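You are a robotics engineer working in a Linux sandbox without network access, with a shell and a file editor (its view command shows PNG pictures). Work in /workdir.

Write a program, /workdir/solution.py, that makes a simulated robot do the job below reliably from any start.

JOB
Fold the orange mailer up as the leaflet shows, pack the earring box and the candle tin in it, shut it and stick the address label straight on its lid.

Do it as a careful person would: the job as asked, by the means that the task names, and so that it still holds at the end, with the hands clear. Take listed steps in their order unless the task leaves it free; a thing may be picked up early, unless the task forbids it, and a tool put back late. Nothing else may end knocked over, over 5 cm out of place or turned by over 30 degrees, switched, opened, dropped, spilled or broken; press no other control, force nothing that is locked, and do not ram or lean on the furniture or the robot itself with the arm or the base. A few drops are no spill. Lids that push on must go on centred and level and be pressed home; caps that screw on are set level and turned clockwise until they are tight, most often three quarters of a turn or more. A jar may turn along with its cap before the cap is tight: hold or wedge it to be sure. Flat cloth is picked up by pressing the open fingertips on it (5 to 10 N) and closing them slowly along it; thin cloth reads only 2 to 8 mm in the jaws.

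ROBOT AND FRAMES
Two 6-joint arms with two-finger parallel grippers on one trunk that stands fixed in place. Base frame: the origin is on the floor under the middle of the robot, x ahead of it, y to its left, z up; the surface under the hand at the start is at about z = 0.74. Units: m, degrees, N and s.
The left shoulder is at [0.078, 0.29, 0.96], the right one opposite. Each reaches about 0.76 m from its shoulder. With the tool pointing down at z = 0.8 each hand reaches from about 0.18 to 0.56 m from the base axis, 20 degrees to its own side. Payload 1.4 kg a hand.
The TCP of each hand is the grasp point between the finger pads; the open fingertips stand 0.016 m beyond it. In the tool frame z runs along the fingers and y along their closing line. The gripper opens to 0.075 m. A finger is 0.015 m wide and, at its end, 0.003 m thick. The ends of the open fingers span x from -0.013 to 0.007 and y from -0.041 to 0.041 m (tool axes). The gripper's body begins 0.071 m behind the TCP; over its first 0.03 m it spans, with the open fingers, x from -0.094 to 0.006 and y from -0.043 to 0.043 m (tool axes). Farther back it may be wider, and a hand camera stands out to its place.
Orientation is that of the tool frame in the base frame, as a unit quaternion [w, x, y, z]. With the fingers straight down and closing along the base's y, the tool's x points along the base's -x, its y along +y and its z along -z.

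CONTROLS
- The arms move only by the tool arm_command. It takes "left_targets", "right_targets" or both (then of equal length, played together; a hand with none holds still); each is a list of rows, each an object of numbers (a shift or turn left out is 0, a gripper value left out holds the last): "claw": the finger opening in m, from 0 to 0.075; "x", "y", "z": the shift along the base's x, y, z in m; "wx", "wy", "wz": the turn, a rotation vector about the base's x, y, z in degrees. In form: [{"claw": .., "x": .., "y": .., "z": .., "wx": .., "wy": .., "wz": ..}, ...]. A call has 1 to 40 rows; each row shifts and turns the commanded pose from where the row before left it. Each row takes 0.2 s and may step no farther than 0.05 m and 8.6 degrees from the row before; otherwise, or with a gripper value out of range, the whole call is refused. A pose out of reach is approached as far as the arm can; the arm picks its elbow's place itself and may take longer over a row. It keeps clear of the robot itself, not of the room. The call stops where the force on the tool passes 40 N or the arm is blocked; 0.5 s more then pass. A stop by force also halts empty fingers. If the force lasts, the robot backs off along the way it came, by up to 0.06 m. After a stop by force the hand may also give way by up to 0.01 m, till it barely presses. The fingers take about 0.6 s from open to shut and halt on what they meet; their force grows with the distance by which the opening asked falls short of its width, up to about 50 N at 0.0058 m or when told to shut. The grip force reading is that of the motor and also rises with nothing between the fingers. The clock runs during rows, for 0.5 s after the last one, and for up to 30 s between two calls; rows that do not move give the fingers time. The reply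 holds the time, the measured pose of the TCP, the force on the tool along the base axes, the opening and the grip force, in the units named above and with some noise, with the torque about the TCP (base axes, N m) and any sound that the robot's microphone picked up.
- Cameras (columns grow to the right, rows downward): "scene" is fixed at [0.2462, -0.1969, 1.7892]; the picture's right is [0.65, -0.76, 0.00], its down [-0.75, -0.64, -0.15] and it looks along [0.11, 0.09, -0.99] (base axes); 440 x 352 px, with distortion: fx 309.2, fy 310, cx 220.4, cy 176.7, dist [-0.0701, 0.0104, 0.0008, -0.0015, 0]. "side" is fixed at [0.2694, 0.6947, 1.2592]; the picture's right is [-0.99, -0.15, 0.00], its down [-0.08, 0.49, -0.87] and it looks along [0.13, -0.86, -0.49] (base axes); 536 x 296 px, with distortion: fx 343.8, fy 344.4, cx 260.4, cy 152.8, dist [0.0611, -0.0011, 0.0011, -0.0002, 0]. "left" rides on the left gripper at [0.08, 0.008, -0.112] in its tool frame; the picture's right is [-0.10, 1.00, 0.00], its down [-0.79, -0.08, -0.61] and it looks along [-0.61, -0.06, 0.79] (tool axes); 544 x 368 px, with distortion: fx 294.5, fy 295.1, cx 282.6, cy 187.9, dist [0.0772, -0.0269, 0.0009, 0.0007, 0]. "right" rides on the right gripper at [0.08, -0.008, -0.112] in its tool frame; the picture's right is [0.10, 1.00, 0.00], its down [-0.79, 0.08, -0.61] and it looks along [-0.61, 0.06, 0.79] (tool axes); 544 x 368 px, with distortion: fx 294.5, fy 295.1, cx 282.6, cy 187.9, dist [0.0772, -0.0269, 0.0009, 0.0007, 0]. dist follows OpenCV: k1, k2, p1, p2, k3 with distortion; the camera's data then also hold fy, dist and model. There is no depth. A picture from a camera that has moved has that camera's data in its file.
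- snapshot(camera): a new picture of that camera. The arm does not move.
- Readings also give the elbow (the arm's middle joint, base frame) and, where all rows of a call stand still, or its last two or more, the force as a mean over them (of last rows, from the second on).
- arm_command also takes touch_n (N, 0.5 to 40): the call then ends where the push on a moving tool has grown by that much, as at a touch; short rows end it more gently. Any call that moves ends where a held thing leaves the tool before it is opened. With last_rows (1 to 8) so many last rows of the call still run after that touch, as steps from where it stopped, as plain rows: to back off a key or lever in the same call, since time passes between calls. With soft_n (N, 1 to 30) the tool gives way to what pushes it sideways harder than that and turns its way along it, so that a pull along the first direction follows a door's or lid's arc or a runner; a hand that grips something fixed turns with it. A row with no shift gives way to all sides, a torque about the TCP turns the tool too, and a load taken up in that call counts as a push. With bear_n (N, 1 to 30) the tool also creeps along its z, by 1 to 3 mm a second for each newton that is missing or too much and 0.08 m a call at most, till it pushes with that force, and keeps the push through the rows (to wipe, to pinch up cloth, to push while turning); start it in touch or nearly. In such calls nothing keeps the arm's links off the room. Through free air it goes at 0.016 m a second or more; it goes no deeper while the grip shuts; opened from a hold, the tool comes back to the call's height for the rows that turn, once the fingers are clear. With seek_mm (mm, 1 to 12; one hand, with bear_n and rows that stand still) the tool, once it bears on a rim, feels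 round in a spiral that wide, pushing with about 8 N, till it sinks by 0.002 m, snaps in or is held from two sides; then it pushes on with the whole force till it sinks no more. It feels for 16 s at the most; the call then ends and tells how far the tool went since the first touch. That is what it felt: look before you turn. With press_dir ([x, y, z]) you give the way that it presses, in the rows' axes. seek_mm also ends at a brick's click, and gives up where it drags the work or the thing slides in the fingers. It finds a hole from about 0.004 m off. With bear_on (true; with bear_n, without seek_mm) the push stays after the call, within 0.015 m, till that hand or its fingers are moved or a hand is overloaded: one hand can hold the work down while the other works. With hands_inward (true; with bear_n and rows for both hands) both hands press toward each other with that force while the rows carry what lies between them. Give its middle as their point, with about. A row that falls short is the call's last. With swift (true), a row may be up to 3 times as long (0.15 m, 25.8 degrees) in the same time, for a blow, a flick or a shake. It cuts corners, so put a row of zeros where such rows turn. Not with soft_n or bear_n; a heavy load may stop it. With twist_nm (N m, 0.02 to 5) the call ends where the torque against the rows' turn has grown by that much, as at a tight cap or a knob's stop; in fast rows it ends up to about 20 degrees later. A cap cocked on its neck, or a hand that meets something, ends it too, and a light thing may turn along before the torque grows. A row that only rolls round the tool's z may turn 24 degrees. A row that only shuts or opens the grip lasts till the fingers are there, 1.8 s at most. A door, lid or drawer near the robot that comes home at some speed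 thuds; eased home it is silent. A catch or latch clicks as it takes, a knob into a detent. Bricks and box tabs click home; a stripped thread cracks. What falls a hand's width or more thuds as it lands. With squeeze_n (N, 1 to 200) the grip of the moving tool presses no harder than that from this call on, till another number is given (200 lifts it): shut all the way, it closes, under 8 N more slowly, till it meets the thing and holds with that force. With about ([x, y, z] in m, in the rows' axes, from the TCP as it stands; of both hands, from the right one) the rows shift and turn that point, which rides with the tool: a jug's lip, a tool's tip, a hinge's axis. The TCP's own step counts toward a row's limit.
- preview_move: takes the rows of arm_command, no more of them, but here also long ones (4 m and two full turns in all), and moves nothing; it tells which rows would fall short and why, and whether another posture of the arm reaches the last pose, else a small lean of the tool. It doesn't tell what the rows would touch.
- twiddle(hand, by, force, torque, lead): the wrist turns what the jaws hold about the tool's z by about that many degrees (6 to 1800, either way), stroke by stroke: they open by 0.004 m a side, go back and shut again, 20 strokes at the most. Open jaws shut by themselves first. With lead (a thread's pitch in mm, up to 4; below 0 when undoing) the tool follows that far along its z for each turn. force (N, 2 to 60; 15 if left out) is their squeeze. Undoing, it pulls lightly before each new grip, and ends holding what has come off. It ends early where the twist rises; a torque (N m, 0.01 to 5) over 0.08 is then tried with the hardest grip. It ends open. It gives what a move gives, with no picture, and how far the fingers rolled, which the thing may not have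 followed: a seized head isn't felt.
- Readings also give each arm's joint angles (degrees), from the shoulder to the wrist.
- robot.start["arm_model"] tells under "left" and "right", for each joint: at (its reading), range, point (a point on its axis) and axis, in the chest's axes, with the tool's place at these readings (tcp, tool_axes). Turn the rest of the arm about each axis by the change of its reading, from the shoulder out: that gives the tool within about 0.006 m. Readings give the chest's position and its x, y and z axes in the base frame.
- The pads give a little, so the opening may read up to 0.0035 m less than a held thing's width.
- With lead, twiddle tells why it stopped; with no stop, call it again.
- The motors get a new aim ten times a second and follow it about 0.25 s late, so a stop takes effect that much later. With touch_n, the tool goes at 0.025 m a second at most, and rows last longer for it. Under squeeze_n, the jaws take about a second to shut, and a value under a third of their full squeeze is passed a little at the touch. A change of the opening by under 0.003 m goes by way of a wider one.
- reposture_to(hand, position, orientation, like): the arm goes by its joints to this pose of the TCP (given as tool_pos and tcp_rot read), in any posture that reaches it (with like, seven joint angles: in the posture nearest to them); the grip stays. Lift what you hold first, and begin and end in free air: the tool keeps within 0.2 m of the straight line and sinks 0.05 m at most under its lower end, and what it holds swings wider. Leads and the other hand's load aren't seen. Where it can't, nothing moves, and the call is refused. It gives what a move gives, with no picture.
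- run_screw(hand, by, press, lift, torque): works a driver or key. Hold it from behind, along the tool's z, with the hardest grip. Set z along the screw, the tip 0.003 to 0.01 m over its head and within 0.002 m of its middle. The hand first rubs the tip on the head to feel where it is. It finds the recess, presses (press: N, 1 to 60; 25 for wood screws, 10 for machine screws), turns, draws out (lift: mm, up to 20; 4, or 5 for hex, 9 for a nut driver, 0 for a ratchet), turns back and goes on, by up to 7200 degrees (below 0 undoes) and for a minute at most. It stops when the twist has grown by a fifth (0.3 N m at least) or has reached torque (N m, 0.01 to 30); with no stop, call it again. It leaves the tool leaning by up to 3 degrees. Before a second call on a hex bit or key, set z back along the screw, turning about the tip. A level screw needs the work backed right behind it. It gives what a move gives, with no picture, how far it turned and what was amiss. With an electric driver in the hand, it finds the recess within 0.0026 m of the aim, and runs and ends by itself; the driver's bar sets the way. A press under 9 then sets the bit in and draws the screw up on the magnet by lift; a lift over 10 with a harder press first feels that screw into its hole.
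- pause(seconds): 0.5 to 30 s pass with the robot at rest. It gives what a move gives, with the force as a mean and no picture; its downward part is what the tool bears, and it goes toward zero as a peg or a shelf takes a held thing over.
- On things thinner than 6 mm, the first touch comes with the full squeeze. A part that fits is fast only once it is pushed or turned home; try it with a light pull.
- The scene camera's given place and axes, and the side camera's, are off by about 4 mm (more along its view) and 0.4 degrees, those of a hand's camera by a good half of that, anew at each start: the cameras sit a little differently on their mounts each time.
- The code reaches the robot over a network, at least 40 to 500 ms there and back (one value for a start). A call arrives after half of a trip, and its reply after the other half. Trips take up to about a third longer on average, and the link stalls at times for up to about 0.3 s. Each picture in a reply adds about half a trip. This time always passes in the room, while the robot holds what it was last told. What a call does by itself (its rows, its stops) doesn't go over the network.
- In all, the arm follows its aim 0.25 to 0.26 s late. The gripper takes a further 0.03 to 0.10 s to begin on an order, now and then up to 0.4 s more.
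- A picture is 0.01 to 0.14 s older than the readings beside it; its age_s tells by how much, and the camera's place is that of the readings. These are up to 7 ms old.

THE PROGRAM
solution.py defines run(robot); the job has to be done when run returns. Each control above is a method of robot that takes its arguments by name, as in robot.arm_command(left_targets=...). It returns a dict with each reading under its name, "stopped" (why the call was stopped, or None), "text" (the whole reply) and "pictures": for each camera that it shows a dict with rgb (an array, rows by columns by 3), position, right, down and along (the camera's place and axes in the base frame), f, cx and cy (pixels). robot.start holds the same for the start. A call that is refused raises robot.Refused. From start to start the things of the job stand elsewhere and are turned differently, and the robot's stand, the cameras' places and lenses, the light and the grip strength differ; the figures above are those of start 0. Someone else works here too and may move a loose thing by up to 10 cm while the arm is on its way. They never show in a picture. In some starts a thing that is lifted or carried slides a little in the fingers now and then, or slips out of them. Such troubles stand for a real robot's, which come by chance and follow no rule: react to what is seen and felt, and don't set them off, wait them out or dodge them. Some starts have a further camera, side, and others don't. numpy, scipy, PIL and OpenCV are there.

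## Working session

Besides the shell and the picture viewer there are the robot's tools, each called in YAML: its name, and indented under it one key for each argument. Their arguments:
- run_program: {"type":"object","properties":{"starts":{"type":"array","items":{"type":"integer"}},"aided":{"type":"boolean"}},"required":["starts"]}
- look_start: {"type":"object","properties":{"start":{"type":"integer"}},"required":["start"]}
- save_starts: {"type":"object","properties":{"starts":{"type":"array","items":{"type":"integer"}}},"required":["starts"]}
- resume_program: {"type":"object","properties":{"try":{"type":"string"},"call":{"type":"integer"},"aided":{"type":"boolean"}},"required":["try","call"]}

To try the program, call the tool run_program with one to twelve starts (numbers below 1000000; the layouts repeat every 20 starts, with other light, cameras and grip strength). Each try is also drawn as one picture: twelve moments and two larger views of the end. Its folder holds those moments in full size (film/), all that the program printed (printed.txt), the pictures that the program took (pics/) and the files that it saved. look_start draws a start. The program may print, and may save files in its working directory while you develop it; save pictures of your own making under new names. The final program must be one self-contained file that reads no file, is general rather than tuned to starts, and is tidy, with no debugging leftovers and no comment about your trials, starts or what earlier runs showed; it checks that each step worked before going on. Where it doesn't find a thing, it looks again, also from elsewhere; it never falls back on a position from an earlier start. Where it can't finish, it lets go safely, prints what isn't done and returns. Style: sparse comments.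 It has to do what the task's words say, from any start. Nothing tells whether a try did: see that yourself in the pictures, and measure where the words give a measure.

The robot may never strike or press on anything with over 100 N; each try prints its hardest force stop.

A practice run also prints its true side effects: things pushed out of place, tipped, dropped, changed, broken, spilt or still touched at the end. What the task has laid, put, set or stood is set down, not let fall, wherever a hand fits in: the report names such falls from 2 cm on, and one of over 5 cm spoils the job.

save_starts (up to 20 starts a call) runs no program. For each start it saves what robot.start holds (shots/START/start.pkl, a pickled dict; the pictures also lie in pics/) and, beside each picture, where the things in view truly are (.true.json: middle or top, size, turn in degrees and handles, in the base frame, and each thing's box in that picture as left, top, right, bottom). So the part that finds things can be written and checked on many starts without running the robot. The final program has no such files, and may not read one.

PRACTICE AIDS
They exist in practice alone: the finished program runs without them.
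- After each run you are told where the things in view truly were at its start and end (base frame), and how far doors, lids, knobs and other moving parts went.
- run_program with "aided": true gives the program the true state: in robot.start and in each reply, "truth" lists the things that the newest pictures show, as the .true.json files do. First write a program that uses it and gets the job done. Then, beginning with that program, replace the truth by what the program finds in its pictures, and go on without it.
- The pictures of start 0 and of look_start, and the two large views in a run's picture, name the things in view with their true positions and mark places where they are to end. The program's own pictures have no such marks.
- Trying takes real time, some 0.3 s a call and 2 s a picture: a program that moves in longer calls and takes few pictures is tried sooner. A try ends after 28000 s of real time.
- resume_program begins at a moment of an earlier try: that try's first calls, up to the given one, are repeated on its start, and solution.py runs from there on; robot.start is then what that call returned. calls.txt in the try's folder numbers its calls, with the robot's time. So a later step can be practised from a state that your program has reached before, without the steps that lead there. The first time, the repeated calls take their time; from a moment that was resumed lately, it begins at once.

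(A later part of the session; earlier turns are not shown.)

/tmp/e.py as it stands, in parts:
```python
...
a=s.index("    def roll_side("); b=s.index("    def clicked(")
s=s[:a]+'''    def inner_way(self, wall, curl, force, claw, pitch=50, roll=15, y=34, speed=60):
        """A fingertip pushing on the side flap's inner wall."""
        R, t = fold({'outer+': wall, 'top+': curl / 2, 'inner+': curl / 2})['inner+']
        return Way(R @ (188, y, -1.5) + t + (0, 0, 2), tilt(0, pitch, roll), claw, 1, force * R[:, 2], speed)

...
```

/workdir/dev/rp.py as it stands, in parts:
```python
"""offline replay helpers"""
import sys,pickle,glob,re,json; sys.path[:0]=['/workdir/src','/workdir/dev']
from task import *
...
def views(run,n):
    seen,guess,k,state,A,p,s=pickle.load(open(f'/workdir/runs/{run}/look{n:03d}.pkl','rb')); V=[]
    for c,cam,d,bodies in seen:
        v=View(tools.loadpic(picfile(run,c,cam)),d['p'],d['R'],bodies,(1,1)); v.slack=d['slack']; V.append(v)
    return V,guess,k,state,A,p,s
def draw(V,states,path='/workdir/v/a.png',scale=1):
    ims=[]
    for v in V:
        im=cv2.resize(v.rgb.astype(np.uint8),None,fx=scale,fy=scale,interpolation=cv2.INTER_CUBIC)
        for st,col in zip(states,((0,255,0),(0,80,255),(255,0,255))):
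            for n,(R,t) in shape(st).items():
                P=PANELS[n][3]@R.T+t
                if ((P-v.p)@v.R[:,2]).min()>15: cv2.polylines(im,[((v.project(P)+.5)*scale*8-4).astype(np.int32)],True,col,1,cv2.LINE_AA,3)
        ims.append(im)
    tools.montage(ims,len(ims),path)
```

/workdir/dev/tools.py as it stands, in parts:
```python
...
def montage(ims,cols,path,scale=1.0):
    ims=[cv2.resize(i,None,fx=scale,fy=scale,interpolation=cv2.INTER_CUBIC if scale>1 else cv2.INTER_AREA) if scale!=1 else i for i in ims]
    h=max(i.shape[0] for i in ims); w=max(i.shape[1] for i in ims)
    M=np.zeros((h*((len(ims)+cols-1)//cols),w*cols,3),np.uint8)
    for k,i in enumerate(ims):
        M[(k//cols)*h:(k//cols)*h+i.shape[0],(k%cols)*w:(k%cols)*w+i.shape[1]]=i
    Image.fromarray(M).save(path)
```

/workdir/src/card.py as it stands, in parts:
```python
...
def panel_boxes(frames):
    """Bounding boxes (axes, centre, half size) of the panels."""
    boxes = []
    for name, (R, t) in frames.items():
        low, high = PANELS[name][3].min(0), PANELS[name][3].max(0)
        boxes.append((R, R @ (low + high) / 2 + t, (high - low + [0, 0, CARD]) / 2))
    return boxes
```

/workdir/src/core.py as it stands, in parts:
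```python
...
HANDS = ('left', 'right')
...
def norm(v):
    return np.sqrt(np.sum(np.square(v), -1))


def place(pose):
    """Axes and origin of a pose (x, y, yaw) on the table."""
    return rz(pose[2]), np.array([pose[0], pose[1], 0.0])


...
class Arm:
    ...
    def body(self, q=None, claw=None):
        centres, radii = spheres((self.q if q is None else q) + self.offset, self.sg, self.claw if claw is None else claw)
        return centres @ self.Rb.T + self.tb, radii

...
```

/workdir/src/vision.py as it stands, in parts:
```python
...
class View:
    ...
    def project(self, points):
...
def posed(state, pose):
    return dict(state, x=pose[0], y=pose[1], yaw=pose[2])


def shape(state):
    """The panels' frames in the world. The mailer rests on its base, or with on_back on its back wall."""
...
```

```bash
cd /workdir; awk '/^== 12/,/^== 15/' runs/066_start13/log.txt | cut -c1-230 | head -90
```

```text
== 12 the tuck flap call 369 t 707 cpu 31
  AT 369 (405 41 -92) s 1 leeway 19
  LOOK 371 (405 38 -92)  F89 B89 o+90 t+90 i+90 f+93 b+92 o-90 t-90 i-90 f-94 b-87 | true (-3 2 -0) f+89 o+90 t+94 b-89 o-90 t-94 i-85 | cpu 0.1
    374 l(-42 54 120) e(0 -3 -2) F(-0 -0 0) o40.0 | (-0 2 -0) 
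    375 l(-42 54 120) e(0 -2 -2) F(-0 0 1) o1.9 | (-0 1 1) 
    376 l(-42 53 120) e(0 -2 -2) F(-0 2 -1) o2.2 | (-0 1 -0) 
  LOOK 378 r (405 39 -92)  F89 B90 o+90 t+90 i+90 f+93 b+92 o-90 t-90 i-90 f-94 b-87 | true (-2 1 -0) F90 B89 f-89 b-89 o-90 t-94 i-85 | cpu 0.3
    380 r(25 70 202) e(0 0 0) F(1 0 1) o2.7 | (-2 1 -0) 
    381 r(25 58 205) e(-3 -10 -5)r(-2 1 2) F(1 9 -1) o2.0 l(-44 53 120) e(-2 8 2)r(3 0 -1) F(-1 -2 -0) o2.1 | (-2 15 -1) T15
    382 r(25 49 205) e(-2 -6 -7) F(0 6 1) o1.9 l(-44 53 120) e(-1 8 2)r(4 0 -1) F(-1 -3 -1) o2.1 | (-1 14 -1) L3 T19
    383 r(25 36 202) e(-1 0 -7) F(0 8 3) o1.9 l(-44 53 120) e(0 6 1)r(4 0 -2) F(-2 -4 -2) o2.1 | (-2 12 -2) T25
    384 r(25 24 194) e(-1 -2 -12) F(-2 7 2) o1.9 l(-44 53 120) e(1 4 -1)r(4 1 -2) F(-0 -5 -1) o2.1 | (-2 8 -2) T53
    385 r(25 16 184) e(2 -13 -17)r(-3 -1 1) F(-0 2 3) o2.4 l(-44 53 120) e(1 4 -1)r(3 1 -1) F(-0 0 -3) o2.1 | (-1 8 -1) T87
    386 r(25 11 171) e(6 -13 -22)r(-4 -2 0) F(0 2 2) o2.6 l(-44 53 120) e(1 4 -1)r(2 1 -1) F(-0 1 0) o2.1 | (-1 8 -0) T103
    387 r(25 10 158) e(6 -9 -19)r(-3 -2 0) F(-1 1 1) o2.6 l(-44 53 120) e(2 3 -1)r(2 1 -1) F(1 3 -0) o2.1 | (-1 8 -0) T114
    388 r(25 13 145) e(6 -7 -16)r(-2 -2 0) F(1 1 1) o2.6 l(-44 53 120) e(3 0 -2) F(0 1 -1) o2.1 | (0 6 1) T125
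    389 r(25 20 135) e(4 -7 -7)r(-2 -1 1) F(4 -3 6) o2.2 l(-44 53 120) e(-1 3 -2) F(-1 5 -1) o2.1 | (-4 10 1) 
    391 r(120 0 200) e(-1 -2 -1) F(-1 3 -0) o2.6 l(-44 53 120) e(-2 4 -1) F(-1 1 0) o2.0 | (-4 9 1) T75
    392 l(-44 53 120) e(-2 1 -2) F(0 -1 -0) o30.0 | (-4 8 1) 
    393 l(-124 53 187) e(-0 -2 2) F(1 -0 -1) o30.0 | (-4 8 1) 
  LOOK 398 l r (411 42 -91)  F89 B90 T76 o+90 t+90 i+90 f+93 b+92 o-90 t-90 i-90 f-94 b-87 | true (-1 2 -0) T75 f+89 t+94 f-89 b-89 o-90 t-94 i-85 | cpu 1.0
== 13 the right lid wing call 398 t 770 cpu 33
  AT 398 (411 42 -91) s 1 leeway 30
  LOOK 400 (411 39 -91)  F89 B90 T76 o+90 t+90 i+90 f+93 b+92 o-90 t-90 i-90 f-94 b-87 | true (-4 2 -0) F90 B89 T75 f-89 b-89 o-90 t-94 i-85 | cpu 0.2
    403 l(-44 -53 30) e(-0 0 -1) F(-0 -0 1) o45.9 | (-2 2 -0) 
    404 l(-44 -52 30) e(0 -0 -0) F(-0 -2 0) o1.9 | (-2 2 1) 
    405 l(-44 -52 30) e(-1 -1 -4) F(-1 -1 14) o1.9 | (-2 2 1) 
  LOOK 407 r (411 41 -91)  F96 B90 T76 o+90 t+90 i+90 f+93 b+92 o-90 t-90 i-90 f-94 b-87 | true (-3 2 1) F90 B89 f+89 f-89 b-89 o-90 t-94 i-85 | cpu 0.3
    410 r(93 75 105) e(-1 -1 -1) F(-0 3 -0) o2.9 | (-2 2 1) 
    411 r(36 39 108) e(4 8 7)r(1 1 -1) F(2 -2 -0) o2.5 | (-2 1 -0) L-5 w+158
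    413 r(135 -25 130) e(-0 -1 1) F(-1 1 -2) o2.5 | (-2 1 -0) B85 w+94
    414 l(-45 -57 30) e(-1 0 -1) F(0 2 -0) o38.0 | (-3 2 -0) 
    415 l(-87 -59 88) e(-1 0 1) F(0 1 -2) o38.0 | (-3 2 -0) 
  LOOK 421 l r (411 44 -91)  F94 B84 T65 o+90 t+90 i+90 f+93 b+92 w+93 o-90 t-90 i-90 f-94 b-87 | true (-0 2 0) T75 f+89 o+90 t+93 i+86 w+94 f-89 o-90 t-94 i-86 | cpu 1.2
== 14 the left lid wing call 421 t 822 cpu 35
  AT 421 (411 44 -91) s -1 leeway 28
  LOOK 423 (411 44 -91)  F94 B84 T65 o+90 t+90 i+90 f+93 b+92 w+93 o-90 t-90 i-90 f-94 b-87 | true (0 2 -0) F90 L-0 T75 f+89 b+89 o+90 t+93 i+86 w+94 t-94 | cpu 0.1
  JUMP 424 orange mailer (26 46)
  JUMP 424 earring box (26 46)
  JUMP 424 candle tin (26 45)
    424 r(44 -50 30) e(-19 22 33)r(5 5 0) F(4 -3 11) o46.0 | (-47 27 0) L-0 b+91 t+93
  TROUBLE 424 a hand has met something on its way
    427 r(76 -34 154) e(-1 0 -0) F(-2 0 -1) o71.9 | (-50 36 2) b+90
  LOOK 432 l r (447 92 -90)  F90 B84 T63 o+90 t+90 i+90 f+93 b+92 w+93 o-90 t-90 i-90 f-94 b-87 | true (-1 1 1) F90 T75 f+89 t+93 w+94 f-89 o-90 t-94 i-86 | cpu 0.5
  SHOVE 432 (447 92 -90) (420 40 -90)
  LOOK 435 (446 93 -90)  F87 B84 T63 o+90 t+90 i+90 f+93 b+92 w+93 o-90 t-90 i-90 f-94 b-87 | true (0 2 1) F90 B85 T75 f+89 b+90 o+90 t+93 i+86 w+94 t-94 | cpu 0.1
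    438 r(44 -52 30) e(2 -0 -2) F(1 -0 -0) o46.0 | (-1 1 1) 
    439 r(44 -52 30) e(2 -1 -2) F(2 -1 2) o2.1 | (-1 2 1) 
    440 r(96 -80 30) e(1 -1 -2) F(-2 2 -1) o2.1 | (50 -26 1) 
    441 r(44 -57 30) e(3 -1 -2) F(-1 3 -1) o38.4 | (-2 1 1) 
    442 r(73 -60 96) e(1 -2 -2) F(0 0 -2) o38.4 | (-2 1 1) 
  LOOK 447 l r (419 42 -90)  F93 B84 T63 o+90 t+90 i+90 f+93 b+92 w+93 o-90 t-90 i-90 f-94 b-87 | true (0 2 1) T75 f+89 o+90 t+93 i+86 w+94 f-89 o-90 t-94 i-86 | cpu 0.5
  AT 447 (419 42 -90) s -1 leeway 28
  LOOK 449 (419 43 -89)  F93 B84 T63 o+90 t+90 i+90 f+93 b+92 w+93 o-90 t-90 i-90 f-94 b-87 | true (1 2 0) F90 T75 f+89 b+90 o+90 t+93 i+86 w+94 t-94 | cpu 0.1
    450 r(44 -50 30) e(-1 1 -0) F(0 1 1) o46.0 | (-1 2 1) 
    451 r(44 -52 30) e(-0 -0 -2) F(-1 2 0) o2.1 | (0 3 1) 
    452 r(44 -52 30) e(2 -2 -5) F(-2 2 13) o2.1 | (0 3 1) 
  LOOK 454 l (420 41 -89)  F91 B84 T75 o+90 t+90 i+90 f+93 b+92 w+93 o-90 t-90 i-90 f-94 b-87 | true (0 2 0) F90 B85 f+89 b+89 o+90 t+93 i+86 w+94 f-89 t-94 i-86 | cpu 0.3
    458 l(-93 86 105) e(1 -1 1) F(-1 2 -1) o2.8 | (0 2 0) 
    459 l(-36 50 108) e(-5 7 7)r(2 -1 1) F(-3 -3 1) o2.6 | (0 2 -1) L-6 w-166
    461 l(-135 -25 130) e(-0 1 4)r(1 -0 -0) F(2 2 -0) o2.7 | (1 2 -1) w-99
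    462 r(43 -58 30) e(-1 1 -1) F(-1 1 -1) o38.2 | (1 2 -1) 
    463 r(85 -61 88) e(-0 -1 0) F(-1 2 -2) o38.2 | (1 2 -1) 
  LOOK 468 l r (421 40 -90)  F88 B84 T75 o+90 t+90 i+90 f+93 b+92 w+94 o-90 t-90 i-90 f-94 b-87 w-100 | true (0 1 -0) F89 L-1 T75 t+93 w+94 f-89 b-89 o-90 t-93 i-86 w-99 | cpu 0.9
== 15 shutting the lid call 468 t 908 cpu 38
```

```bash
cd /workdir; awk '/^== 13/,/^== 15/' runs/066_start17/log.txt | cut -c1-230 | head -50
```

```text
== 13 the right lid wing call 431 t 737 cpu 38
  AT 431 (442 44 -89) s 1 leeway 30
  LOOK 433 (444 44 -89)  F87 B90 T77 o+90 t+90 i+90 f+91 b+87 o-90 t-90 i-90 f-93 b-90 | true (1 -3 -0) F89 L6 T76 t+92 f-89 b-89 o-90 t-93 i-86 | cpu 0.2
    434 l(-44 -53 30) e(-0 -1 -1) F(0 0 2) o45.3 | (1 -1 -0) 
    435 l(-44 -52 30) e(-0 -1 -0) F(-1 -2 1) o2.2 | (1 -1 -0) 
    436 l(-44 -52 30) e(-2 -1 -2) F(-2 -1 15) o2.2 | (1 -1 -0) 
  LOOK 438 r (442 44 -89)  F89 B89 T78 o+90 t+90 i+90 f+91 b+87 o-90 t-90 i-90 f-93 b-90 | true (1 -1 -0) F90 B85 L6 f+89 f-89 b-89 o-90 t-93 i-86 | cpu 0.3
    442 r(93 78 105) e(-0 -1 0) F(1 0 -1) o2.3 | (1 -1 -0) 
    443 r(36 42 108) e(31 27 12)r(4 -0 -8) F(8 -3 2) o2.3 | (-6 6 5) T72 w+77
    445 r(135 -25 130) e(-2 2 5)r(2 2 -0) F(-2 2 -3) o2.3 | (-4 2 2) B91 w+44
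    446 l(-43 -57 30) e(-1 -0 -4) F(0 2 -1) o38.0 | (-4 2 1) 
    447 l(-86 -60 88) e(0 0 -2) F(0 -2 -1) o38.0 | (-4 2 1) 
  LOOK 453 l r (444 48 -88)  F89 B96 T70 o+90 t+90 i+90 f+91 b+87 w+39 o-90 t-90 i-90 f-93 b-90 | true (0 -0 -0) L7 T68 f+89 o+90 t+91 i+88 w+44 f-89 o-90 t-93 | cpu 0.9
  AT 453 (444 48 -88) s 1 leeway 30
  LOOK 455 (446 48 -88)  F88 B98 T70 o+90 t+90 i+90 f+91 b+87 w+40 o-90 t-90 i-90 f-93 b-90 | true (0 -2 -0) F90 L7 T68 t+91 w+44 f-89 b-90 o-90 t-93 i-87 | cpu 0.2
  JUMP 456 orange mailer (28 -54)
  JUMP 456 earring box (25 -55)
  JUMP 456 candle tin (31 -55)
    456 l(-44 -52 30) e(15 25 28)r(6 -4 -0) F(-3 -2 12) o45.8 | (56 26 -5) T76
  TROUBLE 456 a hand has met something on its way
    459 l(-80 -34 155) e(-0 -0 -3) F(1 1 -1) o72.2 | (58 30 -6) t-92
  LOOK 464 l r (476 -8 -94)  F89 B96 T78 o+90 t+90 i+90 f+91 b+87 w+39 o-90 t-90 i-90 f-93 b-90 | true (0 -0 0) F90 L7 T76 f+89 b+90 o+90 t+91 i+88 w+44 t-92 | cpu 0.7
  AT 464 (476 -8 -94) s 1 leeway 30
  LOOK 466 (478 -9 -94)  F89 B97 T78 o+90 t+90 i+90 f+91 b+87 w+40 o-90 t-90 i-90 f-93 b-90 | true (-0 -2 -0) F90 L7 T76 t+91 w+44 f-90 b-90 o-90 t-92 i-87 | cpu 0.1
  JUMP 467 orange mailer (16 -48)
  JUMP 467 earring box (14 -46)
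  JUMP 467 candle tin (17 -46)
    467 l(-44 -52 30) e(7 19 29)r(4 -3 -0) F(-3 -3 9) o46.1 | (47 19 -3) i-87
  TROUBLE 467 a hand has met something on its way
    470 l(-87 -39 154) e(-1 0 -4) F(-0 -2 -2) o71.8 | (49 22 -5) 
  LOOK 475 l r (496 -57 -98)  F89 B96 T78 o+90 t+90 i+90 f+91 b+87 w+43 o-90 t-90 i-90 f-93 b-90 | true (1 -1 -1) F90 L7 T76 f+89 b+90 o+90 t+91 i+88 w+44 t-92 | cpu 0.5
  AT 475 (496 -57 -98) s 1 leeway 30
  LOOK 477 (497 -58 -99)  F89 B96 T79 o+90 t+90 i+90 f+91 b+87 w+42 o-90 t-90 i-90 f-93 b-90 | true (-0 -2 -0) F90 L7 T76 t+91 w+44 f-90 b-90 o-90 t-92 i-88 | cpu 0.1
  JUMP 478 orange mailer (10 -47)
  JUMP 478 earring box (7 -45)
  JUMP 478 candle tin (12 -44)
    478 l(-44 -52 30) e(6 17 28)r(5 -2 -0) F(-4 -5 10) o45.6 | (46 16 -5) 
  TROUBLE 478 a hand has met something on its way
    481 l(-88 -40 153) e(-1 -0 -4) F(-0 0 -1) o72.0 | (48 19 -6) t-91
  LOOK 486 l r (508 -107 -104)  F90 B96 T78 o+90 t+90 i+90 f+91 b+87 w+42 o-90 t-90 i-90 f-93 b-90 | true (1 0 -0) F90 L7 T76 f+89 o+90 t+91 i+88 w+44 f-90 t-91 | cpu 0.4
  AT 486 (508 -107 -104) s 1 leeway 27
  LOOK 488 (508 -108 -104)  F90 B95 T78 o+90 t+90 i+90 f+91 b+87 w+41 o-90 t-90 i-90 f-93 b-90 | true (0 -0 0) F90 B91 L7 T76 w+44 f-90 b-90 o-90 t-91 i-88 | cpu 0.1
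  JUMP 489 orange mailer (8 -44)
  JUMP 489 earring box (7 -43)
  JUMP 489 candle tin (9 -42)
    489 l(-44 -52 30) e(4 14 29)r(4 -1 0) F(-2 -1 8) o45.5 | (42 18 -1) i-89
  TROUBLE 489 a hand has met something on its way
    492 l(-90 -43 153) e(-2 -1 -6) F(0 1 0) o71.6 | (45 21 -2) 
  LOOK 498 l r (518 -154 -106)  F91 B95 T78 o+90 t+90 i+90 f+91 b+87 w+42 o-90 t-90 i-90 f-93 b-90 | true (1 0 0) F90 L6 T76 f+89 o+90 t+91 i+88 w+44 t-90 | cpu 0.5
  SHOVE 498 (518 -154 -106) (420 20 -90)
```

```bash
cd /workdir; cat > /tmp/a.py <<'E'
import sys; sys.path.insert(0,'/workdir/dev')
from rp import *
for run,n,hand in (('066_start17',455,'left'),('066_start17',433,'left'),('066_start13',423,'right'),('066_start13',449,'right')):
    seen,guess,k,state,A,p,s=pickle.load(open(f'/workdir/runs/{run}/look{n:03d}.pkl','rb'))
    st=posed({**state,**A},p); body=seen[-1][3][HANDS.index(hand)]
    R,t=place(p); loc=(body[0]-t)@R
    print(run,n,'tips',loc[0],loc[11])
    for name,box in zip(shape(st),panel_boxes(shape(st))):
        Rb,c,h=box; d=norm(np.maximum(np.abs((body[0]-c)@Rb)-h,0))-body[1]
        if d.min()<25: print('   ',name,d.min().round(1),d.argmin(),loc[d.argmin()])
V=views('066_start17',455)[0]; V2=views('066_start17',466)[0]
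ims=[]
for v in (V[0],V2[0]):
    c=v.project(np.array([[444,48,60.]]))[0].astype(int); ims.append(cv2.resize(v.rgb[max(c[1]-90,0):c[1]+90,c[0]-110:c[0]+110].astype(np.uint8),None,fx=3.5,fy=3.5,interpolation=cv2.INTER_CUBIC))
tools.montage(ims,2,'/workdir/v/a.png')
E
python /tmp/a.py; ls runs/066_start17 runs/066_start17/film; sed -n 450,460p runs/066_start17/calls.txt | cut -c1-200
```

```text
066_start17 455 tips [-84.3 -24.7  90. ] [-83.9 -74.8  89.2]
    flap 1.5 6 [-78.4 -19.6 151.4]
    top- 25.0 0 [-84.3 -24.7  90. ]
    wing- 20.4 7 [-120.4  -15.8  148. ]
066_start17 433 tips [-84.1 -25.1  91.3] [-84.  -74.4  90.3]
    flap 4.3 9 [-78.6 -16.8 180. ]
066_start13 423 tips [ 84.8 -72.9  89.8] [ 84.7 -22.8  90.6]
    flap 22.4 20 [ 79.2 -14.2 179.3]
066_start13 449 tips [ 83.2 -74.5  90.2] [ 83.5 -24.5  90.7]
    flap 22.5 20 [ 77.9 -15.5 179.4]
runs/066_start17:
calls.txt
film
film.png
job01.pkl
job02.pkl
job03.pkl
job04.pkl
job05.pkl
job06.pkl
job07.pkl
job08.pkl
job09.pkl
job10.pkl
job11.pkl
job12.pkl
job13.pkl
log.txt
look081.pkl
look083.pkl
look092.pkl
look094.pkl
look096.pkl
look104.pkl
look106.pkl
look110.pkl
look123.pkl
look125.pkl
look127.pkl
look137.pkl
look140.pkl
look154.pkl
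look157.pkl
look167.pkl
look169.pkl
look175.pkl
look191.pkl
look194.pkl
look201.pkl
look218.pkl
look221.pkl
look233.pkl
look235.pkl
look242.pkl
look253.pkl
look269.pkl
look271.pkl
look278.pkl
look286.pkl
look310.pkl
look313.pkl
look323.pkl
look326.pkl
look336.pkl
look360.pkl
look384.pkl
look388.pkl
look400.pkl
look402.pkl
look409.pkl
look431.pkl
look433.pkl
look438.pkl
look453.pkl
look455.pkl
look464.pkl
look466.pkl
look475.pkl
look477.pkl
look486.pkl
look488.pkl
look498.pkl
look501.pkl
look515.pkl
look517.pkl
look526.pkl
look528.pkl
look538.pkl
pics
printed.txt
solution.py

runs/066_start17/film:
00_0s.png
01_77s.png
02_231s.png
03_368s.png
04_465s.png
05_624s.png
06_678s.png
07_747s.png
08_798s.png
09_823s.png
10_878s.png
11_892s.png
450 781.9 s pause
451 782.0 s snapshot
452 782.2 s snapshot
453 782.4 s snapshot
454 785.0 s arm_command
455 785.2 s snapshot
456 787.0 s arm_command
457 789.0 s arm_command
458 791.0 s arm_command
459 792.1 s arm_command
460 793.7 s arm_command
```

View /workdir/v/a.png

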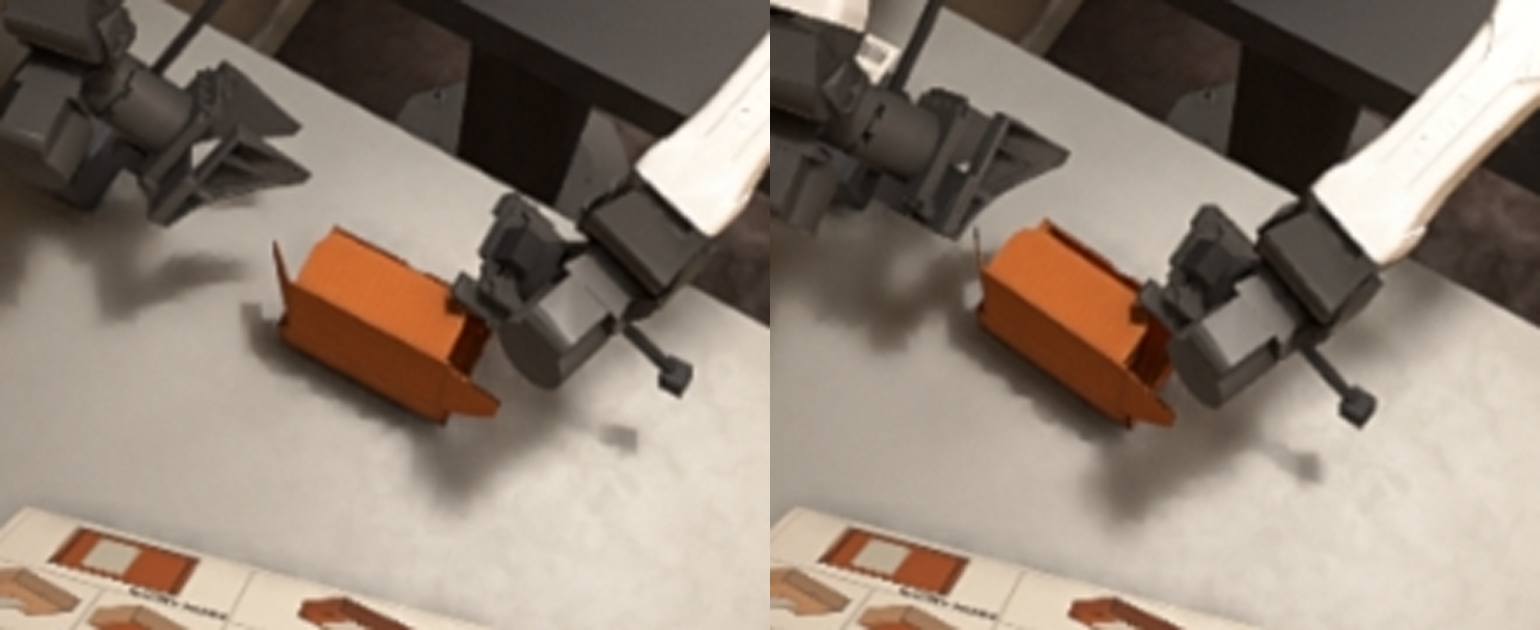

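```bash
cd /workdir; for s in 10 11 12; do echo "## $s"; awk '/^== 13/,/^== 15/' runs/066_start$s/log.txt | grep -E "^==|  AT|\((-?36|-?93|-?135) |TROUBLE|LOOK [0-9]+ [lr] \(" | sed 's/o+90 t+90.*| true/| true/' | cut -c1-170 | head -24; done; echo '## 063';  awk '/^== 13/,/^== 15/' runs/063_start3/log.txt | grep -E "^==|  AT|\((-?36|-?93|-?135) |TROUBLE|LOOK [0-9]+ [lr] \(" | sed 's/o+90 t+90.*| true/| true/' | cut -c1-170 | head -24
```

```text
## 10
== 13 the right lid wing call 391 t 721 cpu 34
  AT 391 (421 22 271) s 1 leeway 25
  LOOK 400 r (419 22 271)  F95 B88 T65 | true (1 5 -1) F90 B86 L5 f+89 f-89 b-89 o-90 t-94 i-85 | cpu 0.3
    403 r(93 76 105) e(0 0 -0) F(0 3 -1) o3.1 | (1 5 -1) 
    404 r(36 40 108) e(4 9 9)r(2 1 -2) F(4 -5 1) o2.7 | (1 5 -1) L-1 w+164
    406 r(135 -25 130) e(-0 3 5)r(1 1 -0) F(-0 1 0) o2.9 | (1 5 0) B85 w+98
== 14 the left lid wing call 414 t 771 cpu 36
  AT 414 (421 23 271) s -1 leeway 25
  LOOK 423 l (423 23 271)  F89 B86 T63 | true (2 2 -0) F90 B85 L4 f+89 b+89 o+90 t+94 i+86 w+98 f-89 i-85 | cpu 0.3
    427 l(-93 81 105) e(0 -1 -0) F(-0 4 -0) o1.8 | (2 2 -0) 
    428 l(-36 45 108) e(-32 26 11)r(3 1 8) F(-9 -1 2) o1.8 | (8 8 -4) w-78
    430 l(-135 -25 130) e(0 2 3) F(1 2 -2) o1.4 | (6 4 -1) B91 L6 w-45
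  AT 438 (425 19 270) s -1 leeway 30
  TROUBLE 441 a hand has met something on its way
  AT 449 (459 76 279) s -1 leeway 30
  TROUBLE 452 a hand has met something on its way
  AT 461 (478 130 285) s -1 leeway 30
  TROUBLE 464 a hand has met something on its way
  TROUBLE 476 a move was stopped: stopped in row 3 (left hand): the force on the tool passed its limit at 40 N (the readings are from after the stop); the commanded pose 
== 15 shutting the lid call 484 t 885 cpu 41
## 11
== 13 the right lid wing call 522 t 861 cpu 48
  AT 522 (446 45 -88) s 1 leeway 23
  LOOK 529 r (445 44 -87)  F95 B89 T72 | true (-5 1 -0) F90 B86 L6 f+89 i+85 f-89 b-89 o-90 t-94 i-85 | cpu 0.3
    533 r(93 76 105) e(-0 -1 2) F(1 2 -1) o1.6 | (-5 1 -0) 
    534 r(36 40 108) e(4 7 10)r(2 1 -1) F(2 -3 1) o1.5 | (-5 1 -0) L1 w+162
    536 r(135 -25 130) e(2 2 3)r(1 1 -0) F(-1 2 -2) o1.6 | (-5 2 -0) w+96
== 14 the left lid wing call 544 t 904 cpu 49
  AT 560 (420 21 -89) s -1 leeway 30
  LOOK 569 l (420 21 -90)  F89 B87 T72 | true (-3 1 1) F90 B85 L6 f+89 b+89 o+90 t+94 i+85 w+96 f-89 i-85 | cpu 0.3
    573 l(-93 79 105) e(1 4 4) F(0 2 -0) o1.8 | (-3 1 1) 
    574 l(-36 43 108) e(-28 29 13)r(3 1 7) F(-8 -3 2) o1.8 | (7 8 -4) t+94 i+86 w-78
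    576 l(-135 -25 130) e(0 4 6) F(1 2 -1) o1.8 | (5 5 -2) B91 L8 w-45
  AT 584 (425 14 -92) s -1 leeway 30
  TROUBLE 587 a hand has met something on its way
  TROUBLE 599 a hand has met something on its way
== 15 shutting the lid call 608 t 1003 cpu 55
## 12
== 13 the right lid wing call 488 t 992 cpu 43
  AT 488 (405 -15 -93) s 1 leeway 26
  LOOK 496 r (404 -17 -93)  F99 B91 T73 | true (-2 -2 -0) F90 B88 L4 f+89 i+85 f-89 b-89 o-90 t-94 i-85 | cpu 0.3
    500 r(93 73 105) e(-1 1 -1) F(-0 3 0) o1.9 | (-2 -2 -0) 
    501 r(36 37 108) e(2 9 13)r(2 2 -2) F(3 -4 2) o1.9 | (-1 -3 -1) L-0 w+160
    503 r(135 -25 130) e(-2 2 8)r(2 1 -0) F(-1 2 -1) o1.9 | (-2 -2 -1) B85 w+94
== 14 the left lid wing call 511 t 1047 cpu 44
  AT 511 (404 -13 -93) s -1 leeway 28
  TROUBLE 514 a hand has met something on its way
  AT 522 (434 30 -92) s -1 leeway 30
  TROUBLE 525 a hand has met something on its way
  AT 548 (442 42 -90) s -1 leeway 30
  LOOK 557 l (441 44 -89)  F89 B87 T73 | true (2 -2 -1) F90 B85 L5 f+89 b+89 o+90 t+94 i+86 w+94 f-89 i-86 | cpu 0.3
    561 l(-93 80 105) e(0 -1 2) F(-1 1 -0) o2.2 | (2 -2 -1) 
    562 l(-36 44 108) e(-31 28 12)r(4 2 8) F(-9 -4 3) o2.1 | (9 5 -5) L0 w-79
    564 l(-135 -25 130) e(1 1 4) F(1 2 -2) o2.2 | (7 0 -2) B91 L7 w-45
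  AT 572 (441 29 -87) s -1 leeway 30
  TROUBLE 575 a hand has met something on its way
  AT 583 (466 81 -81) s -1 leeway 29
  TROUBLE 586 a hand has met something on its way
  AT 595 (483 131 -76) s -1 leeway 30
  TROUBLE 598 a hand has met something on its way
  AT 622 (441 40 -90) s -1 leeway 30
  TROUBLE 625 a hand has met something on its way
## 063
== 13 the right lid wing call 408 t 688 cpu 10
  AT 408 (447 60 -89) s 1 leeway 27
  LOOK 416 r (447 59 -89)  F98 B89 T69 | true (-2 -6 -0) F90 B89 f+89 i+96 f-89 b-89 o-90 t-94 i-85 | cpu 0.3
    419 r(93 76 105) e(-1 -1 -1) F(-0 5 -2) o2.0 | (-1 -6 -0) 
    420 r(36 40 108) e(2 9 13)r(2 1 -1) F(3 -4 1) o2.1 | (-1 -6 -0) L-5 w+156
    422 r(135 -25 130) e(-0 4 6)r(2 1 -0) F(-0 2 -1) o2.2 | (-2 -5 -0) B84 w+92
== 14 the left lid wing call 430 t 734 cpu 12
  AT 442 (400 20 -89) s -1 leeway 27
  LOOK 451 l (415 53 -89)  F85 B86 T72 | true (-2 -2 0) t5 F91 B85 T69 f+89 b+89 o+89 t+94 i+85 w+92 | cpu 0.7
    455 l(-93 82 105) e(1 -1 0) F(-0 3 -1) o1.2 | (-2 -2 0) t5 
    456 l(-36 46 108) e(-2 2 6)r(1 -1 1) F(-1 -1 -0) o1.3 | (-2 -1 -1) t5 L-4 w-168
    458 l(-135 -25 130) e(2 -1 5) F(2 2 -2) o1.3 | (-2 -1 0) t4 w-100
== 15 shutting the lid call 466 t 797 cpu 16
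```

```bash
cd /workdir; awk '/^== 14/,/^== 16/' runs/066_start11/log.txt | sed 's/o+90 t+90 i+90 f+9. b+..//; s/o-90 t-90 i-90 f-9. b-..//' | cut -c1-200 | tail -32; sed -n '/^def shape/,/^def find_mailer/p' src/vision.py | head -210
```

```text
    578 r(87 -60 88) e(1 -3 -0) F(-1 0 -1) o38.4 | (5 5 -1) T66
  LOOK 584 l r (425 14 -92)  F89 B95 T71  w+96  w-44 | true (-3 0 1) L8 T66 f+89 t+94 w+96 f-89 b-90 o-90 t-94 i-86 w-45 | cpu 1.1
  AT 584 (425 14 -92) s -1 leeway 30
  LOOK 586 (424 15 -92)  F89 B95 T71  w+96  w-44 | true (-2 1 1) F90 L8 T66 f+89 b+90 o+90 t+94 i+86 w+96 t-94 w-45 | cpu 0.1
  JUMP 587 orange mailer (23 59)
  JUMP 587 earring box (26 56)
  JUMP 587 candle tin (20 58)
    587 r(44 -53 30) e(-16 20 26)r(5 4 1) F(4 -2 11) o45.8 | (-62 22 5) T70
  TROUBLE 587 a hand has met something on its way
    590 r(82 -37 152) e(2 -1 -5) F(0 1 -1) o71.9 | (-65 25 6) 
  LOOK 595 l r (451 75 -86)  F89 B95 T72  w+99  w-44 | true (-4 0 -0) F90 L7 T70 f+90 t+93 w+96 f-89 o-90 t-94 i-86 w-44 | cpu 0.8
  SHOVE 595 (451 75 -86) (420 20 -90)
  LOOK 598 (451 73 -85)  F89 B94 T72  w+99  w-44 | true (-6 1 -1) F90 B91 L7 T70 w+96 f-89 b-90 o-90 t-94 i-86 w-44 | cpu 0.2
  JUMP 599 orange mailer (33 -48)
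  JUMP 599 earring box (31 -48)
  JUMP 599 candle tin (34 -46)
    599 l(-44 -52 30) e(16 23 31)r(6 -4 -1) F(-5 -6 17) o45.8 | (47 30 -3) 
  TROUBLE 599 a hand has met something on its way
    602 l(-80 -37 156) e(-0 -2 -0) F(1 -1 -1) o71.8 | (51 36 -6) 
  LOOK 608 l r (490 24 -92)  F89 B94 L3 T72  w+96  w-43 | true (-3 1 -0) F90 L7 T70 f+90 b+90 o+90 t+93 i+86 w+95 t-93 w-44 | cpu 0.7
== 15 shutting the lid call 608 t 1003 cpu 55
  SHOVE 608 (490 24 -92) (400 20 -90)
  LOOK 611 (490 22 -92)  F89 B94 L3 T72  w+96  w-43 | true (-5 1 -0) F90 B91 L7 T70 w+95 f-90 b-90 o-90 t-93 i-86 w-44 | cpu 0.1
  JUMP 612 orange mailer (21 -46)
  JUMP 612 earring box (20 -44)
  JUMP 612 candle tin (22 -43)
    612 l(-44 -52 30) e(9 17 30)r(4 -3 0) F(-3 -3 10) o45.7 | (42 23 -2) 
  TROUBLE 612 a hand has met something on its way
    615 l(-84 -42 156) e(1 -0 0) F(-0 2 -1) o71.8 | (45 27 -3) t-93 i-86
  LOOK 621 l r (490 24 -92)  F89 B94 L3 T72  w+96  w-43 | true (45 27 -3) F90 L8 T70 f+90 b+90 o+90 t+93 i+86 w+95 t-93 w-44 | cpu 0.7
  TROUBLE 621 the mailer does not look as it should
GAVE UP shutting the lid
def shape(state):
    """The panels' frames in the world. The mailer rests on its base, or with on_back on its back wall."""
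    R, t = place(pose_of(state))
    if state.get('on_back'):
        Rb, tb = tipped(state['back'])
        R, t = R @ Rb, t + R @ tb
    return fold(state, R, t)


def rim_of(frames):
    R = np.array([f[0] for f in frames.values()])[RIM_PANEL]
    t = np.array([f[1] for f in frames.values()])[RIM_PANEL]
    return np.einsum('nij,nj->ni', R, RIM) + t, np.einsum('nij,nj->ni', R, RIM_OUT), R[:, :, 2]


def hidden(view, frames, points, panels):
    """Which of these points of these panels lie behind another panel."""
    behind = np.zeros(len(points), bool)
    for k, (R, t) in enumerate(frames.values()):
        eye, local = (view.p - t) @ R, (points - t) @ R
        share = (CARD / 2 - eye[2]) / (local[:, 2] - eye[2] + 1e-9)
        near = (share > 0) & ((1 - share) * norm(local - eye) > 2) & (panels != k)
        behind |= near & (owner(eye + share[:, None] * (local - eye)) == k)
    return behind


def edges(view, frames, reach):
    """Seeks the mailer's outline and its dark cut edges within reach (mm) of where the model has them.

    Returns the rim points found, their places, the picture's normals there and the distance along these in pixels,
    which of them are outline, and which rim points were sought.
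    """
    mid, out, face = rim_of(frames)
    ray = mid - view.p
    depth = ray @ view.R[:, 2]
    scale = view.f[0] / np.maximum(depth, 15)
    face = face * -np.sign((out * ray).sum(1) * (face * ray).sum(1))[:, None]
    corner = mid + face * CARD / 2
    uv = view.project(corner)
    along = view.project(corner + np.cross(out, face)) - uv
    length = norm(along) + 1e-9
    along /= length[:, None]
    normal = along[:, ::-1] * [1, -1]
    normal *= np.sign(((view.project(corner + out + face) - uv) * normal).sum(1))[:, None]
    band = ((uv - view.project(mid)) * normal).sum(1)
    cover = view.cover(frames)
    usable = (depth > 60) & (length > 0.3 * scale) & (view.at(view.open, uv, 0) > 0.9)
    outline = usable & (view.at(cover, uv + 2.2 * normal) + view.at(cover, uv + 5 * normal) < 0.3)
    line = usable & ~outline & RIM_CUT & ((out * ray).sum(1) < 0) & (band > 0.6)
    line[line] = ~hidden(view, frames, mid[line], RIM_PANEL[line])
    sought = np.flatnonzero(outline | line)
    if not len(sought):
        return sought, mid[sought], normal[sought], depth[sought], outline[sought], sought
    outline, normal, along, band = outline[sought], normal[sought], along[sought], band[sought]
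    points = np.where(outline[:, None], corner[sought], mid[sought])
    far = np.clip(reach * scale[sought], 2.5, 45)
    s = np.arange(-np.ceil(far.max()) - 1, np.ceil(far.max()) + 1.1, 0.5)
    track = view.project(points)[:, None] + normal[:, None] * s[:, None]
    score = np.zeros(track.shape[:2], np.float32)
    o, n = track[outline], normal[outline, None]
    inner, outer = view.at(view.orange, o - 1.2 * n), view.at(view.orange, o + 1.2 * n)
    score[outline] = (inner - outer) / 0.09 * (inner > 0.24) * (outer < 0.3) * (view.at(view.open, o + 2 * n, 0) > 0.9)
    o, wide = track[~outline], (normal * (band[:, None] + 1.8))[~outline, None]
    step = (along * np.maximum(band, 0.8)[:, None])[~outline, None]
    dark = sum(view.at(view.light, o + k * step) for k in (-2, -1, 0, 1, 2)) / 5
    sides = np.minimum(view.at(view.light, o - wide), view.at(view.light, o + wide))
    score[~outline] = (sides - dark) / 0.12 * (view.at(view.open, o, 0) > 0.9)
    score = np.nan_to_num(score)
    pull = np.minimum(score, 1.5 + 0.3 * score) * (1 - 0.4 * (s / far[:, None]) ** 2) * (np.abs(s) <= far[:, None])
    best = np.clip(pull.argmax(1), 2, len(s) - 3)
    rows = np.arange(len(best))
    peak = np.maximum(score[rows[:, None], best[:, None] + np.arange(-2, 3)] - 0.5 * score[rows, best, None], 0)
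    miss = s[best] + 0.5 * peak @ np.arange(-2, 3) / (peak.sum(1) + 1e-9)
    # against the table the blue channel places the outline without the bias of a colour ratio
    around = np.arange(-2, 2.1, 0.5)
    blue = np.diff(view.at(view.rgb[..., 2], view.project(points)[:, None] + normal[:, None] * (miss[:, None] + around)[..., None]))
    blue = np.maximum(np.nan_to_num(blue), 0)
    miss += np.where(outline & (blue.sum(1) > 30), blue ** 2 @ (around[1:] - 0.25) / ((blue ** 2).sum(1) + 1e-9), 0)
    found = pull[rows, best] > 0.9
    return sought[found], points[found], normal[found], miss[found], outline[found], sought


def fit(views, state, slack, reaches=(10, 6, 4, 2.5, 2), prior=None):
    """Adjusts the state's entries named in slack, and the cameras, to the edges. Returns the state and the evidence."""
    state, prior, names = dict(state), prior or state, list(slack)
    count = len(names)
    stiff = 1 / np.concatenate([[slack[n] for n in names]] + [np.r_[v.slack, 0.4] for v in views]) ** 2
    total = np.r_[[state[n] - prior[n] for n in names], np.zeros(7 * len(views))]
    for reach in reaches:
        frames = shape(state)
        mid = rim_of(frames)[0]
        motion = np.array([(rim_of(shape({**state, n: state[n] + 0.01}))[0] - mid) * 100 for n in names]).reshape(count, len(mid), 3)
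        blocks, misses, pixels, seen, asked = [], [], [], [], []
        for k, view in enumerate(views):
            which, points, normal, miss, outline, sought = edges(view, frames, reach)
            d = (points - view.p) @ view.R
            g = np.c_[normal, -(normal * d[:, :2]).sum(1) / d[:, 2]] * view.f[0] / d[:, 2:] @ view.R.T
            J = np.zeros((len(which), len(total)))
            J[:, :count] = np.einsum('kni,ni->nk', motion[:, which], g)
            J[:, count + 7 * k:count + 7 * k + 7] = np.c_[-g, -np.radians(np.cross(points - view.p, g)), outline]
            blocks.append(J)
            misses.append(miss - outline * total[count + 7 * k + 6])
            pixels.append(view.f[0] / d[:, 2])
            seen.append(which)
            asked.append(sought)
        J, miss, pixels = np.vstack(blocks), np.concatenate(misses), np.concatenate(pixels)
        noise = np.hypot(0.4, 0.5 * pixels)
        step = np.zeros(len(total))
        for share in (0.6, 0.4, 0.25, 0.25):
            rest = miss - J @ step
            trust = 1 / (1 + (rest / np.maximum(1.2 * noise, share * reach * pixels)) ** 2) ** 2 / (2.5 * noise) ** 2
            information = J.T * trust @ J
            step = np.linalg.solve(information + np.diag(stiff), J.T * trust @ miss - stiff * total)
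        total += step
        for n, change in zip(names, step):
            state[n] += change
        for k, view in enumerate(views):
            view.shift(step[count + 7 * k:count + 7 * k + 6])
    good = np.concatenate(seen)[np.abs(miss - J @ step) < 2.5 * noise]
    spread = np.sqrt(np.diag(np.linalg.inv(information + np.diag(stiff))))
    tally = lambda which: dict(zip(NAMES, np.bincount(RIM_PANEL[which], minlength=len(NAMES))))
    return state, dict(found=tally(good), sought=tally(np.concatenate(asked)), spread=dict(zip(names, spread)),
                       information=information, total=total)


def match(views, state):
    """How well the mailer in this state covers the orange of the pictures, in square mm."""
    frames = shape(state)
    middle = frames['base'][1] + [0, 0, 40]
    return sum((norm(middle - v.p) / v.f[0]) ** 2 * v.vote[v.cover(frames) > 0].sum() for v in views)


# ---------------------------------------------------------------- calibration

ERROR_MEAN = np.array([0] * 10 + [-0.8, 0, -0.5, -0.5, 1.8, 0, 0, 0])
ERROR_SPREAD = np.array([0.3, 0.35, 0.2, 2.6, 1.8, 2.2, 10, 4, 2, 0.12, 0.6, 0.4, 0.8, 0.8, 2.3, 0.13, 0.15, 0.12])


def camera_of(picture):
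    u, _, v = np.linalg.svd(np.c_[picture['right'], picture['down'], picture['along']])
    return 1000 * np.array(picture['position']) - TABLE, u @ v


def joints_of(arm, picture):
    """The arm's readings when it took this picture."""
    p, R = camera_of(picture)
    R = R @ arm.lens[1].T
    return solve(p - R @ arm.lens[0], R, arm.sg)[0]


def calibrate(arms, sights, pose):
    """Finds the arms' errors from camera poses fitted to the blank at this pose. Returns its better pose and the misfit."""
    def misfit(x):
        for arm, error in zip(arms, x[3:].reshape(2, -1)):
            arm.correct(ERROR_MEAN + error * ERROR_SPREAD)
        R, t = place(pose + x[:3] * [9, 9, 0.5])
        R = R @ rz(-pose[2])
        rest = [x]
        for arm, q, drag, view, weight in sights:
            p, Rc = arm.camera(q, drag)
            rest.append(weight @ np.r_[p - R @ (view.p - place(pose)[1]) - t, unturn(Rc @ (R @ view.R).T)])
        return np.concatenate(rest)

    start = np.concatenate([np.zeros(3)] + [(a.error - ERROR_MEAN) / ERROR_SPREAD for a in arms])
    x = least_squares(misfit, start, loss='soft_l1', f_scale=2.5, ftol=1e-3, max_nfev=12).x
    return pose + x[:3] * [9, 9, 0.5], np.sqrt(np.mean(misfit(x)[len(x):] ** 2))


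def weight_of(evidence):
    """The weight of a fitted camera pose, allowing for the arm's play."""
    doubt = np.linalg.inv(evidence['information'] + np.diag([1e-4] * 6 + [6]))[:6, :6]
    return np.linalg.cholesky(np.linalg.inv(0.5 * doubt + np.diag([0.35] * 3 + [0.06] * 3) ** 2)).T


# ---------------------------------------------------------------- the table and the things on it

CELL = 3.0
GRID = np.stack(np.meshgrid(np.arange(60, 1000, CELL), np.arange(-750, 750, CELL), [0], indexing='ij'), -1)[:, :, 0]
BOX, TIN, LABEL = 'earring box', 'candle tin', 'address label'
GOODS = (BOX, TIN)
GOODS_HEIGHT, LABEL_HEIGHT = 17, 75
PRINTER = np.array([0, 45, 0]), np.array([120, 140])


def disc(radius):
    return cv2.getStructuringElement(cv2.MORPH_ELLIPSE, (2 * int(radius) + 1,) * 2)


def ring(low, high):
    r = norm(GRID[:25, :25] - GRID[12, 12])
    kernel = ((r >= low) & (r <= high)).astype(np.float32)
    return kernel / kernel.sum()


def block(x, y, *heights):
    return np.array([(i * x / 2, j * y / 2, z) for z in heights for i, j in ((-1, -1), (1, -1), (1, 1), (-1, 1))])


def within(p, x, y):
    return (np.abs(p[..., 0]) <= x / 2) & (np.abs(p[..., 1]) <= y / 2)


def scan(view, cue, z, pattern, size, yaws, allowed=True):
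    """The pose at which the cue, seen from above at height z, best follows the pattern (+1 high, -1 low)."""
    half = int(size / CELL)
    top = np.pad(view.at(cue, view.project(GRID + [0, 0, z]), 0), half)
    local = GRID[:2 * half + 1, :2 * half + 1] - GRID[half, half]
    best = -np.inf, None
    for yaw in yaws:
        kernel = pattern(local @ rz(yaw)).astype(np.float32)
```

```bash
cd /workdir; awk '/^== 4/,/^== 6/' runs/066_start9/log.txt | cut -c1-200 | tail -34
```

```text
    134 l(-44 -57 19) e(2 2 1) F(1 4 -1) o38.3 | (-3 12 0) F60 B73
    135 l(-73 -60 85) e(-0 0 0) F(0 -0 -1) o38.3 | (-3 12 0) 
  LOOK 140 l r (452 -1 -90)  F60 B73 L3 | true (-4 -0 0) F60 B73 L3 | cpu 0.5
  AT 140 (452 -1 -90) s 1 leeway 28
  LOOK 142 (451 -1 -90)  F60 B72 L4 | true (-4 1 0) F60 B73 L3 | cpu 0.2
    145 l(-44 -69 19) e(-1 -1 -1) F(1 0 0) o45.8 | (-4 -0 0) 
    146 l(-44 -52 19) e(2 2 4) F(-1 -3 1) o1.9 | (-1 2 0) F89
    147 l(-44 -52 19) e(1 0 1) F(-1 -1 13) o1.9 | (-1 2 0) 
  LOOK 149 r (454 -4 -91)  F89 B72 L4 | true (-4 0 1) F90 B73 L3 | cpu 0.4
    153 r(112 67 14) e(-1 -0 2) F(1 3 -2) o1.6 | (-4 0 1) b+4
    154 r(51 30 14) e(-1 8 11)r(2 1 -0) F(2 -3 -0) o1.6 | (-4 0 1) B63 b+150
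    156 r(112 -67 14) e(-2 -2 3) F(1 -2 1) o1.6 | (-4 0 1) B67 b+86
    157 r(51 -30 14) e(1 -4 3) F(4 1 2) o1.5 | (-4 0 1) f+161
    159 r(160 -15 70) e(-2 -1 2) F(-1 -0 -1) o1.6 | (-4 0 1) f+93
    160 l(-47 -59 19) e(2 0 1) F(1 3 -1) o38.2 | (-3 5 -1) F60
    161 l(-76 -62 85) e(2 -1 1) F(0 -0 -2) o38.2 | (-3 5 -1) 
  LOOK 166 l r (459 -5 -92)  F61 B67 L4 f+95 b+85 | true (-4 -0 -0) F60 L3 f+93 b+86 | cpu 1.5
== 5 the left ears call 166 t 334 cpu 18
    172 l(-160 128 30) e(-0 -2 -6) F(-0 -1 0) o75.1 | (-11 9 -3) t23 
  JUMP 173 orange mailer (26 -3)
    173 l(-156 138 4) e(1 -1 -1) F(0 -2 1) o75.1 | (-9 36 -4) t64 
    174 l(-156 138 4) e(1 -1 -1) F(-2 -3 1) o54.7 | (-9 36 -4) t64 
    175 l(-156 138 42) e(-0 -5 -11) F(0 -1 -2) o54.7 | (-9 36 -4) t64 
    176 l(-161 120 69) e(2 -3 -4) F(1 3 -0) o54.7 | (-9 36 -4) t64 
    180 l(-370 -50 24) e(-1 -1 1) F(-1 2 0) o54.7 | (-9 36 -4) t64 
    181 l(-370 -50 4) e(0 -6 -1) F(1 -1 3) o54.7 | (-9 36 -4) t64 
    182 l(-370 -50 4) e(-0 -5 -2) F(1 0 -0) o63.8 | (-9 36 -4) t64 
    183 l(-357 -58 96) e(-1 0 1) F(0 -1 -2) o63.8 | (-9 36 -4) t64 
  AT 183 (459 -5 -92) s -1 leeway 16
  LOOK 185 (459 -5 -92)  F61 B67 L4 f+95 b+85 | true (-9 36 -4) t64 F60 B69 f+93 b+86 | cpu 0.4
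  TROUBLE 185 the mailer does not look as it should
  LOOK 192 l r (459 -5 -92)  F68 B66 L4 f+95 b+85 f-90 b-88 | true (-9 36 -4) t64 F60 B69 f+93 b+86 | cpu 2.2
  TROUBLE 192 the mailer does not look as it should
GAVE UP the left ears
```

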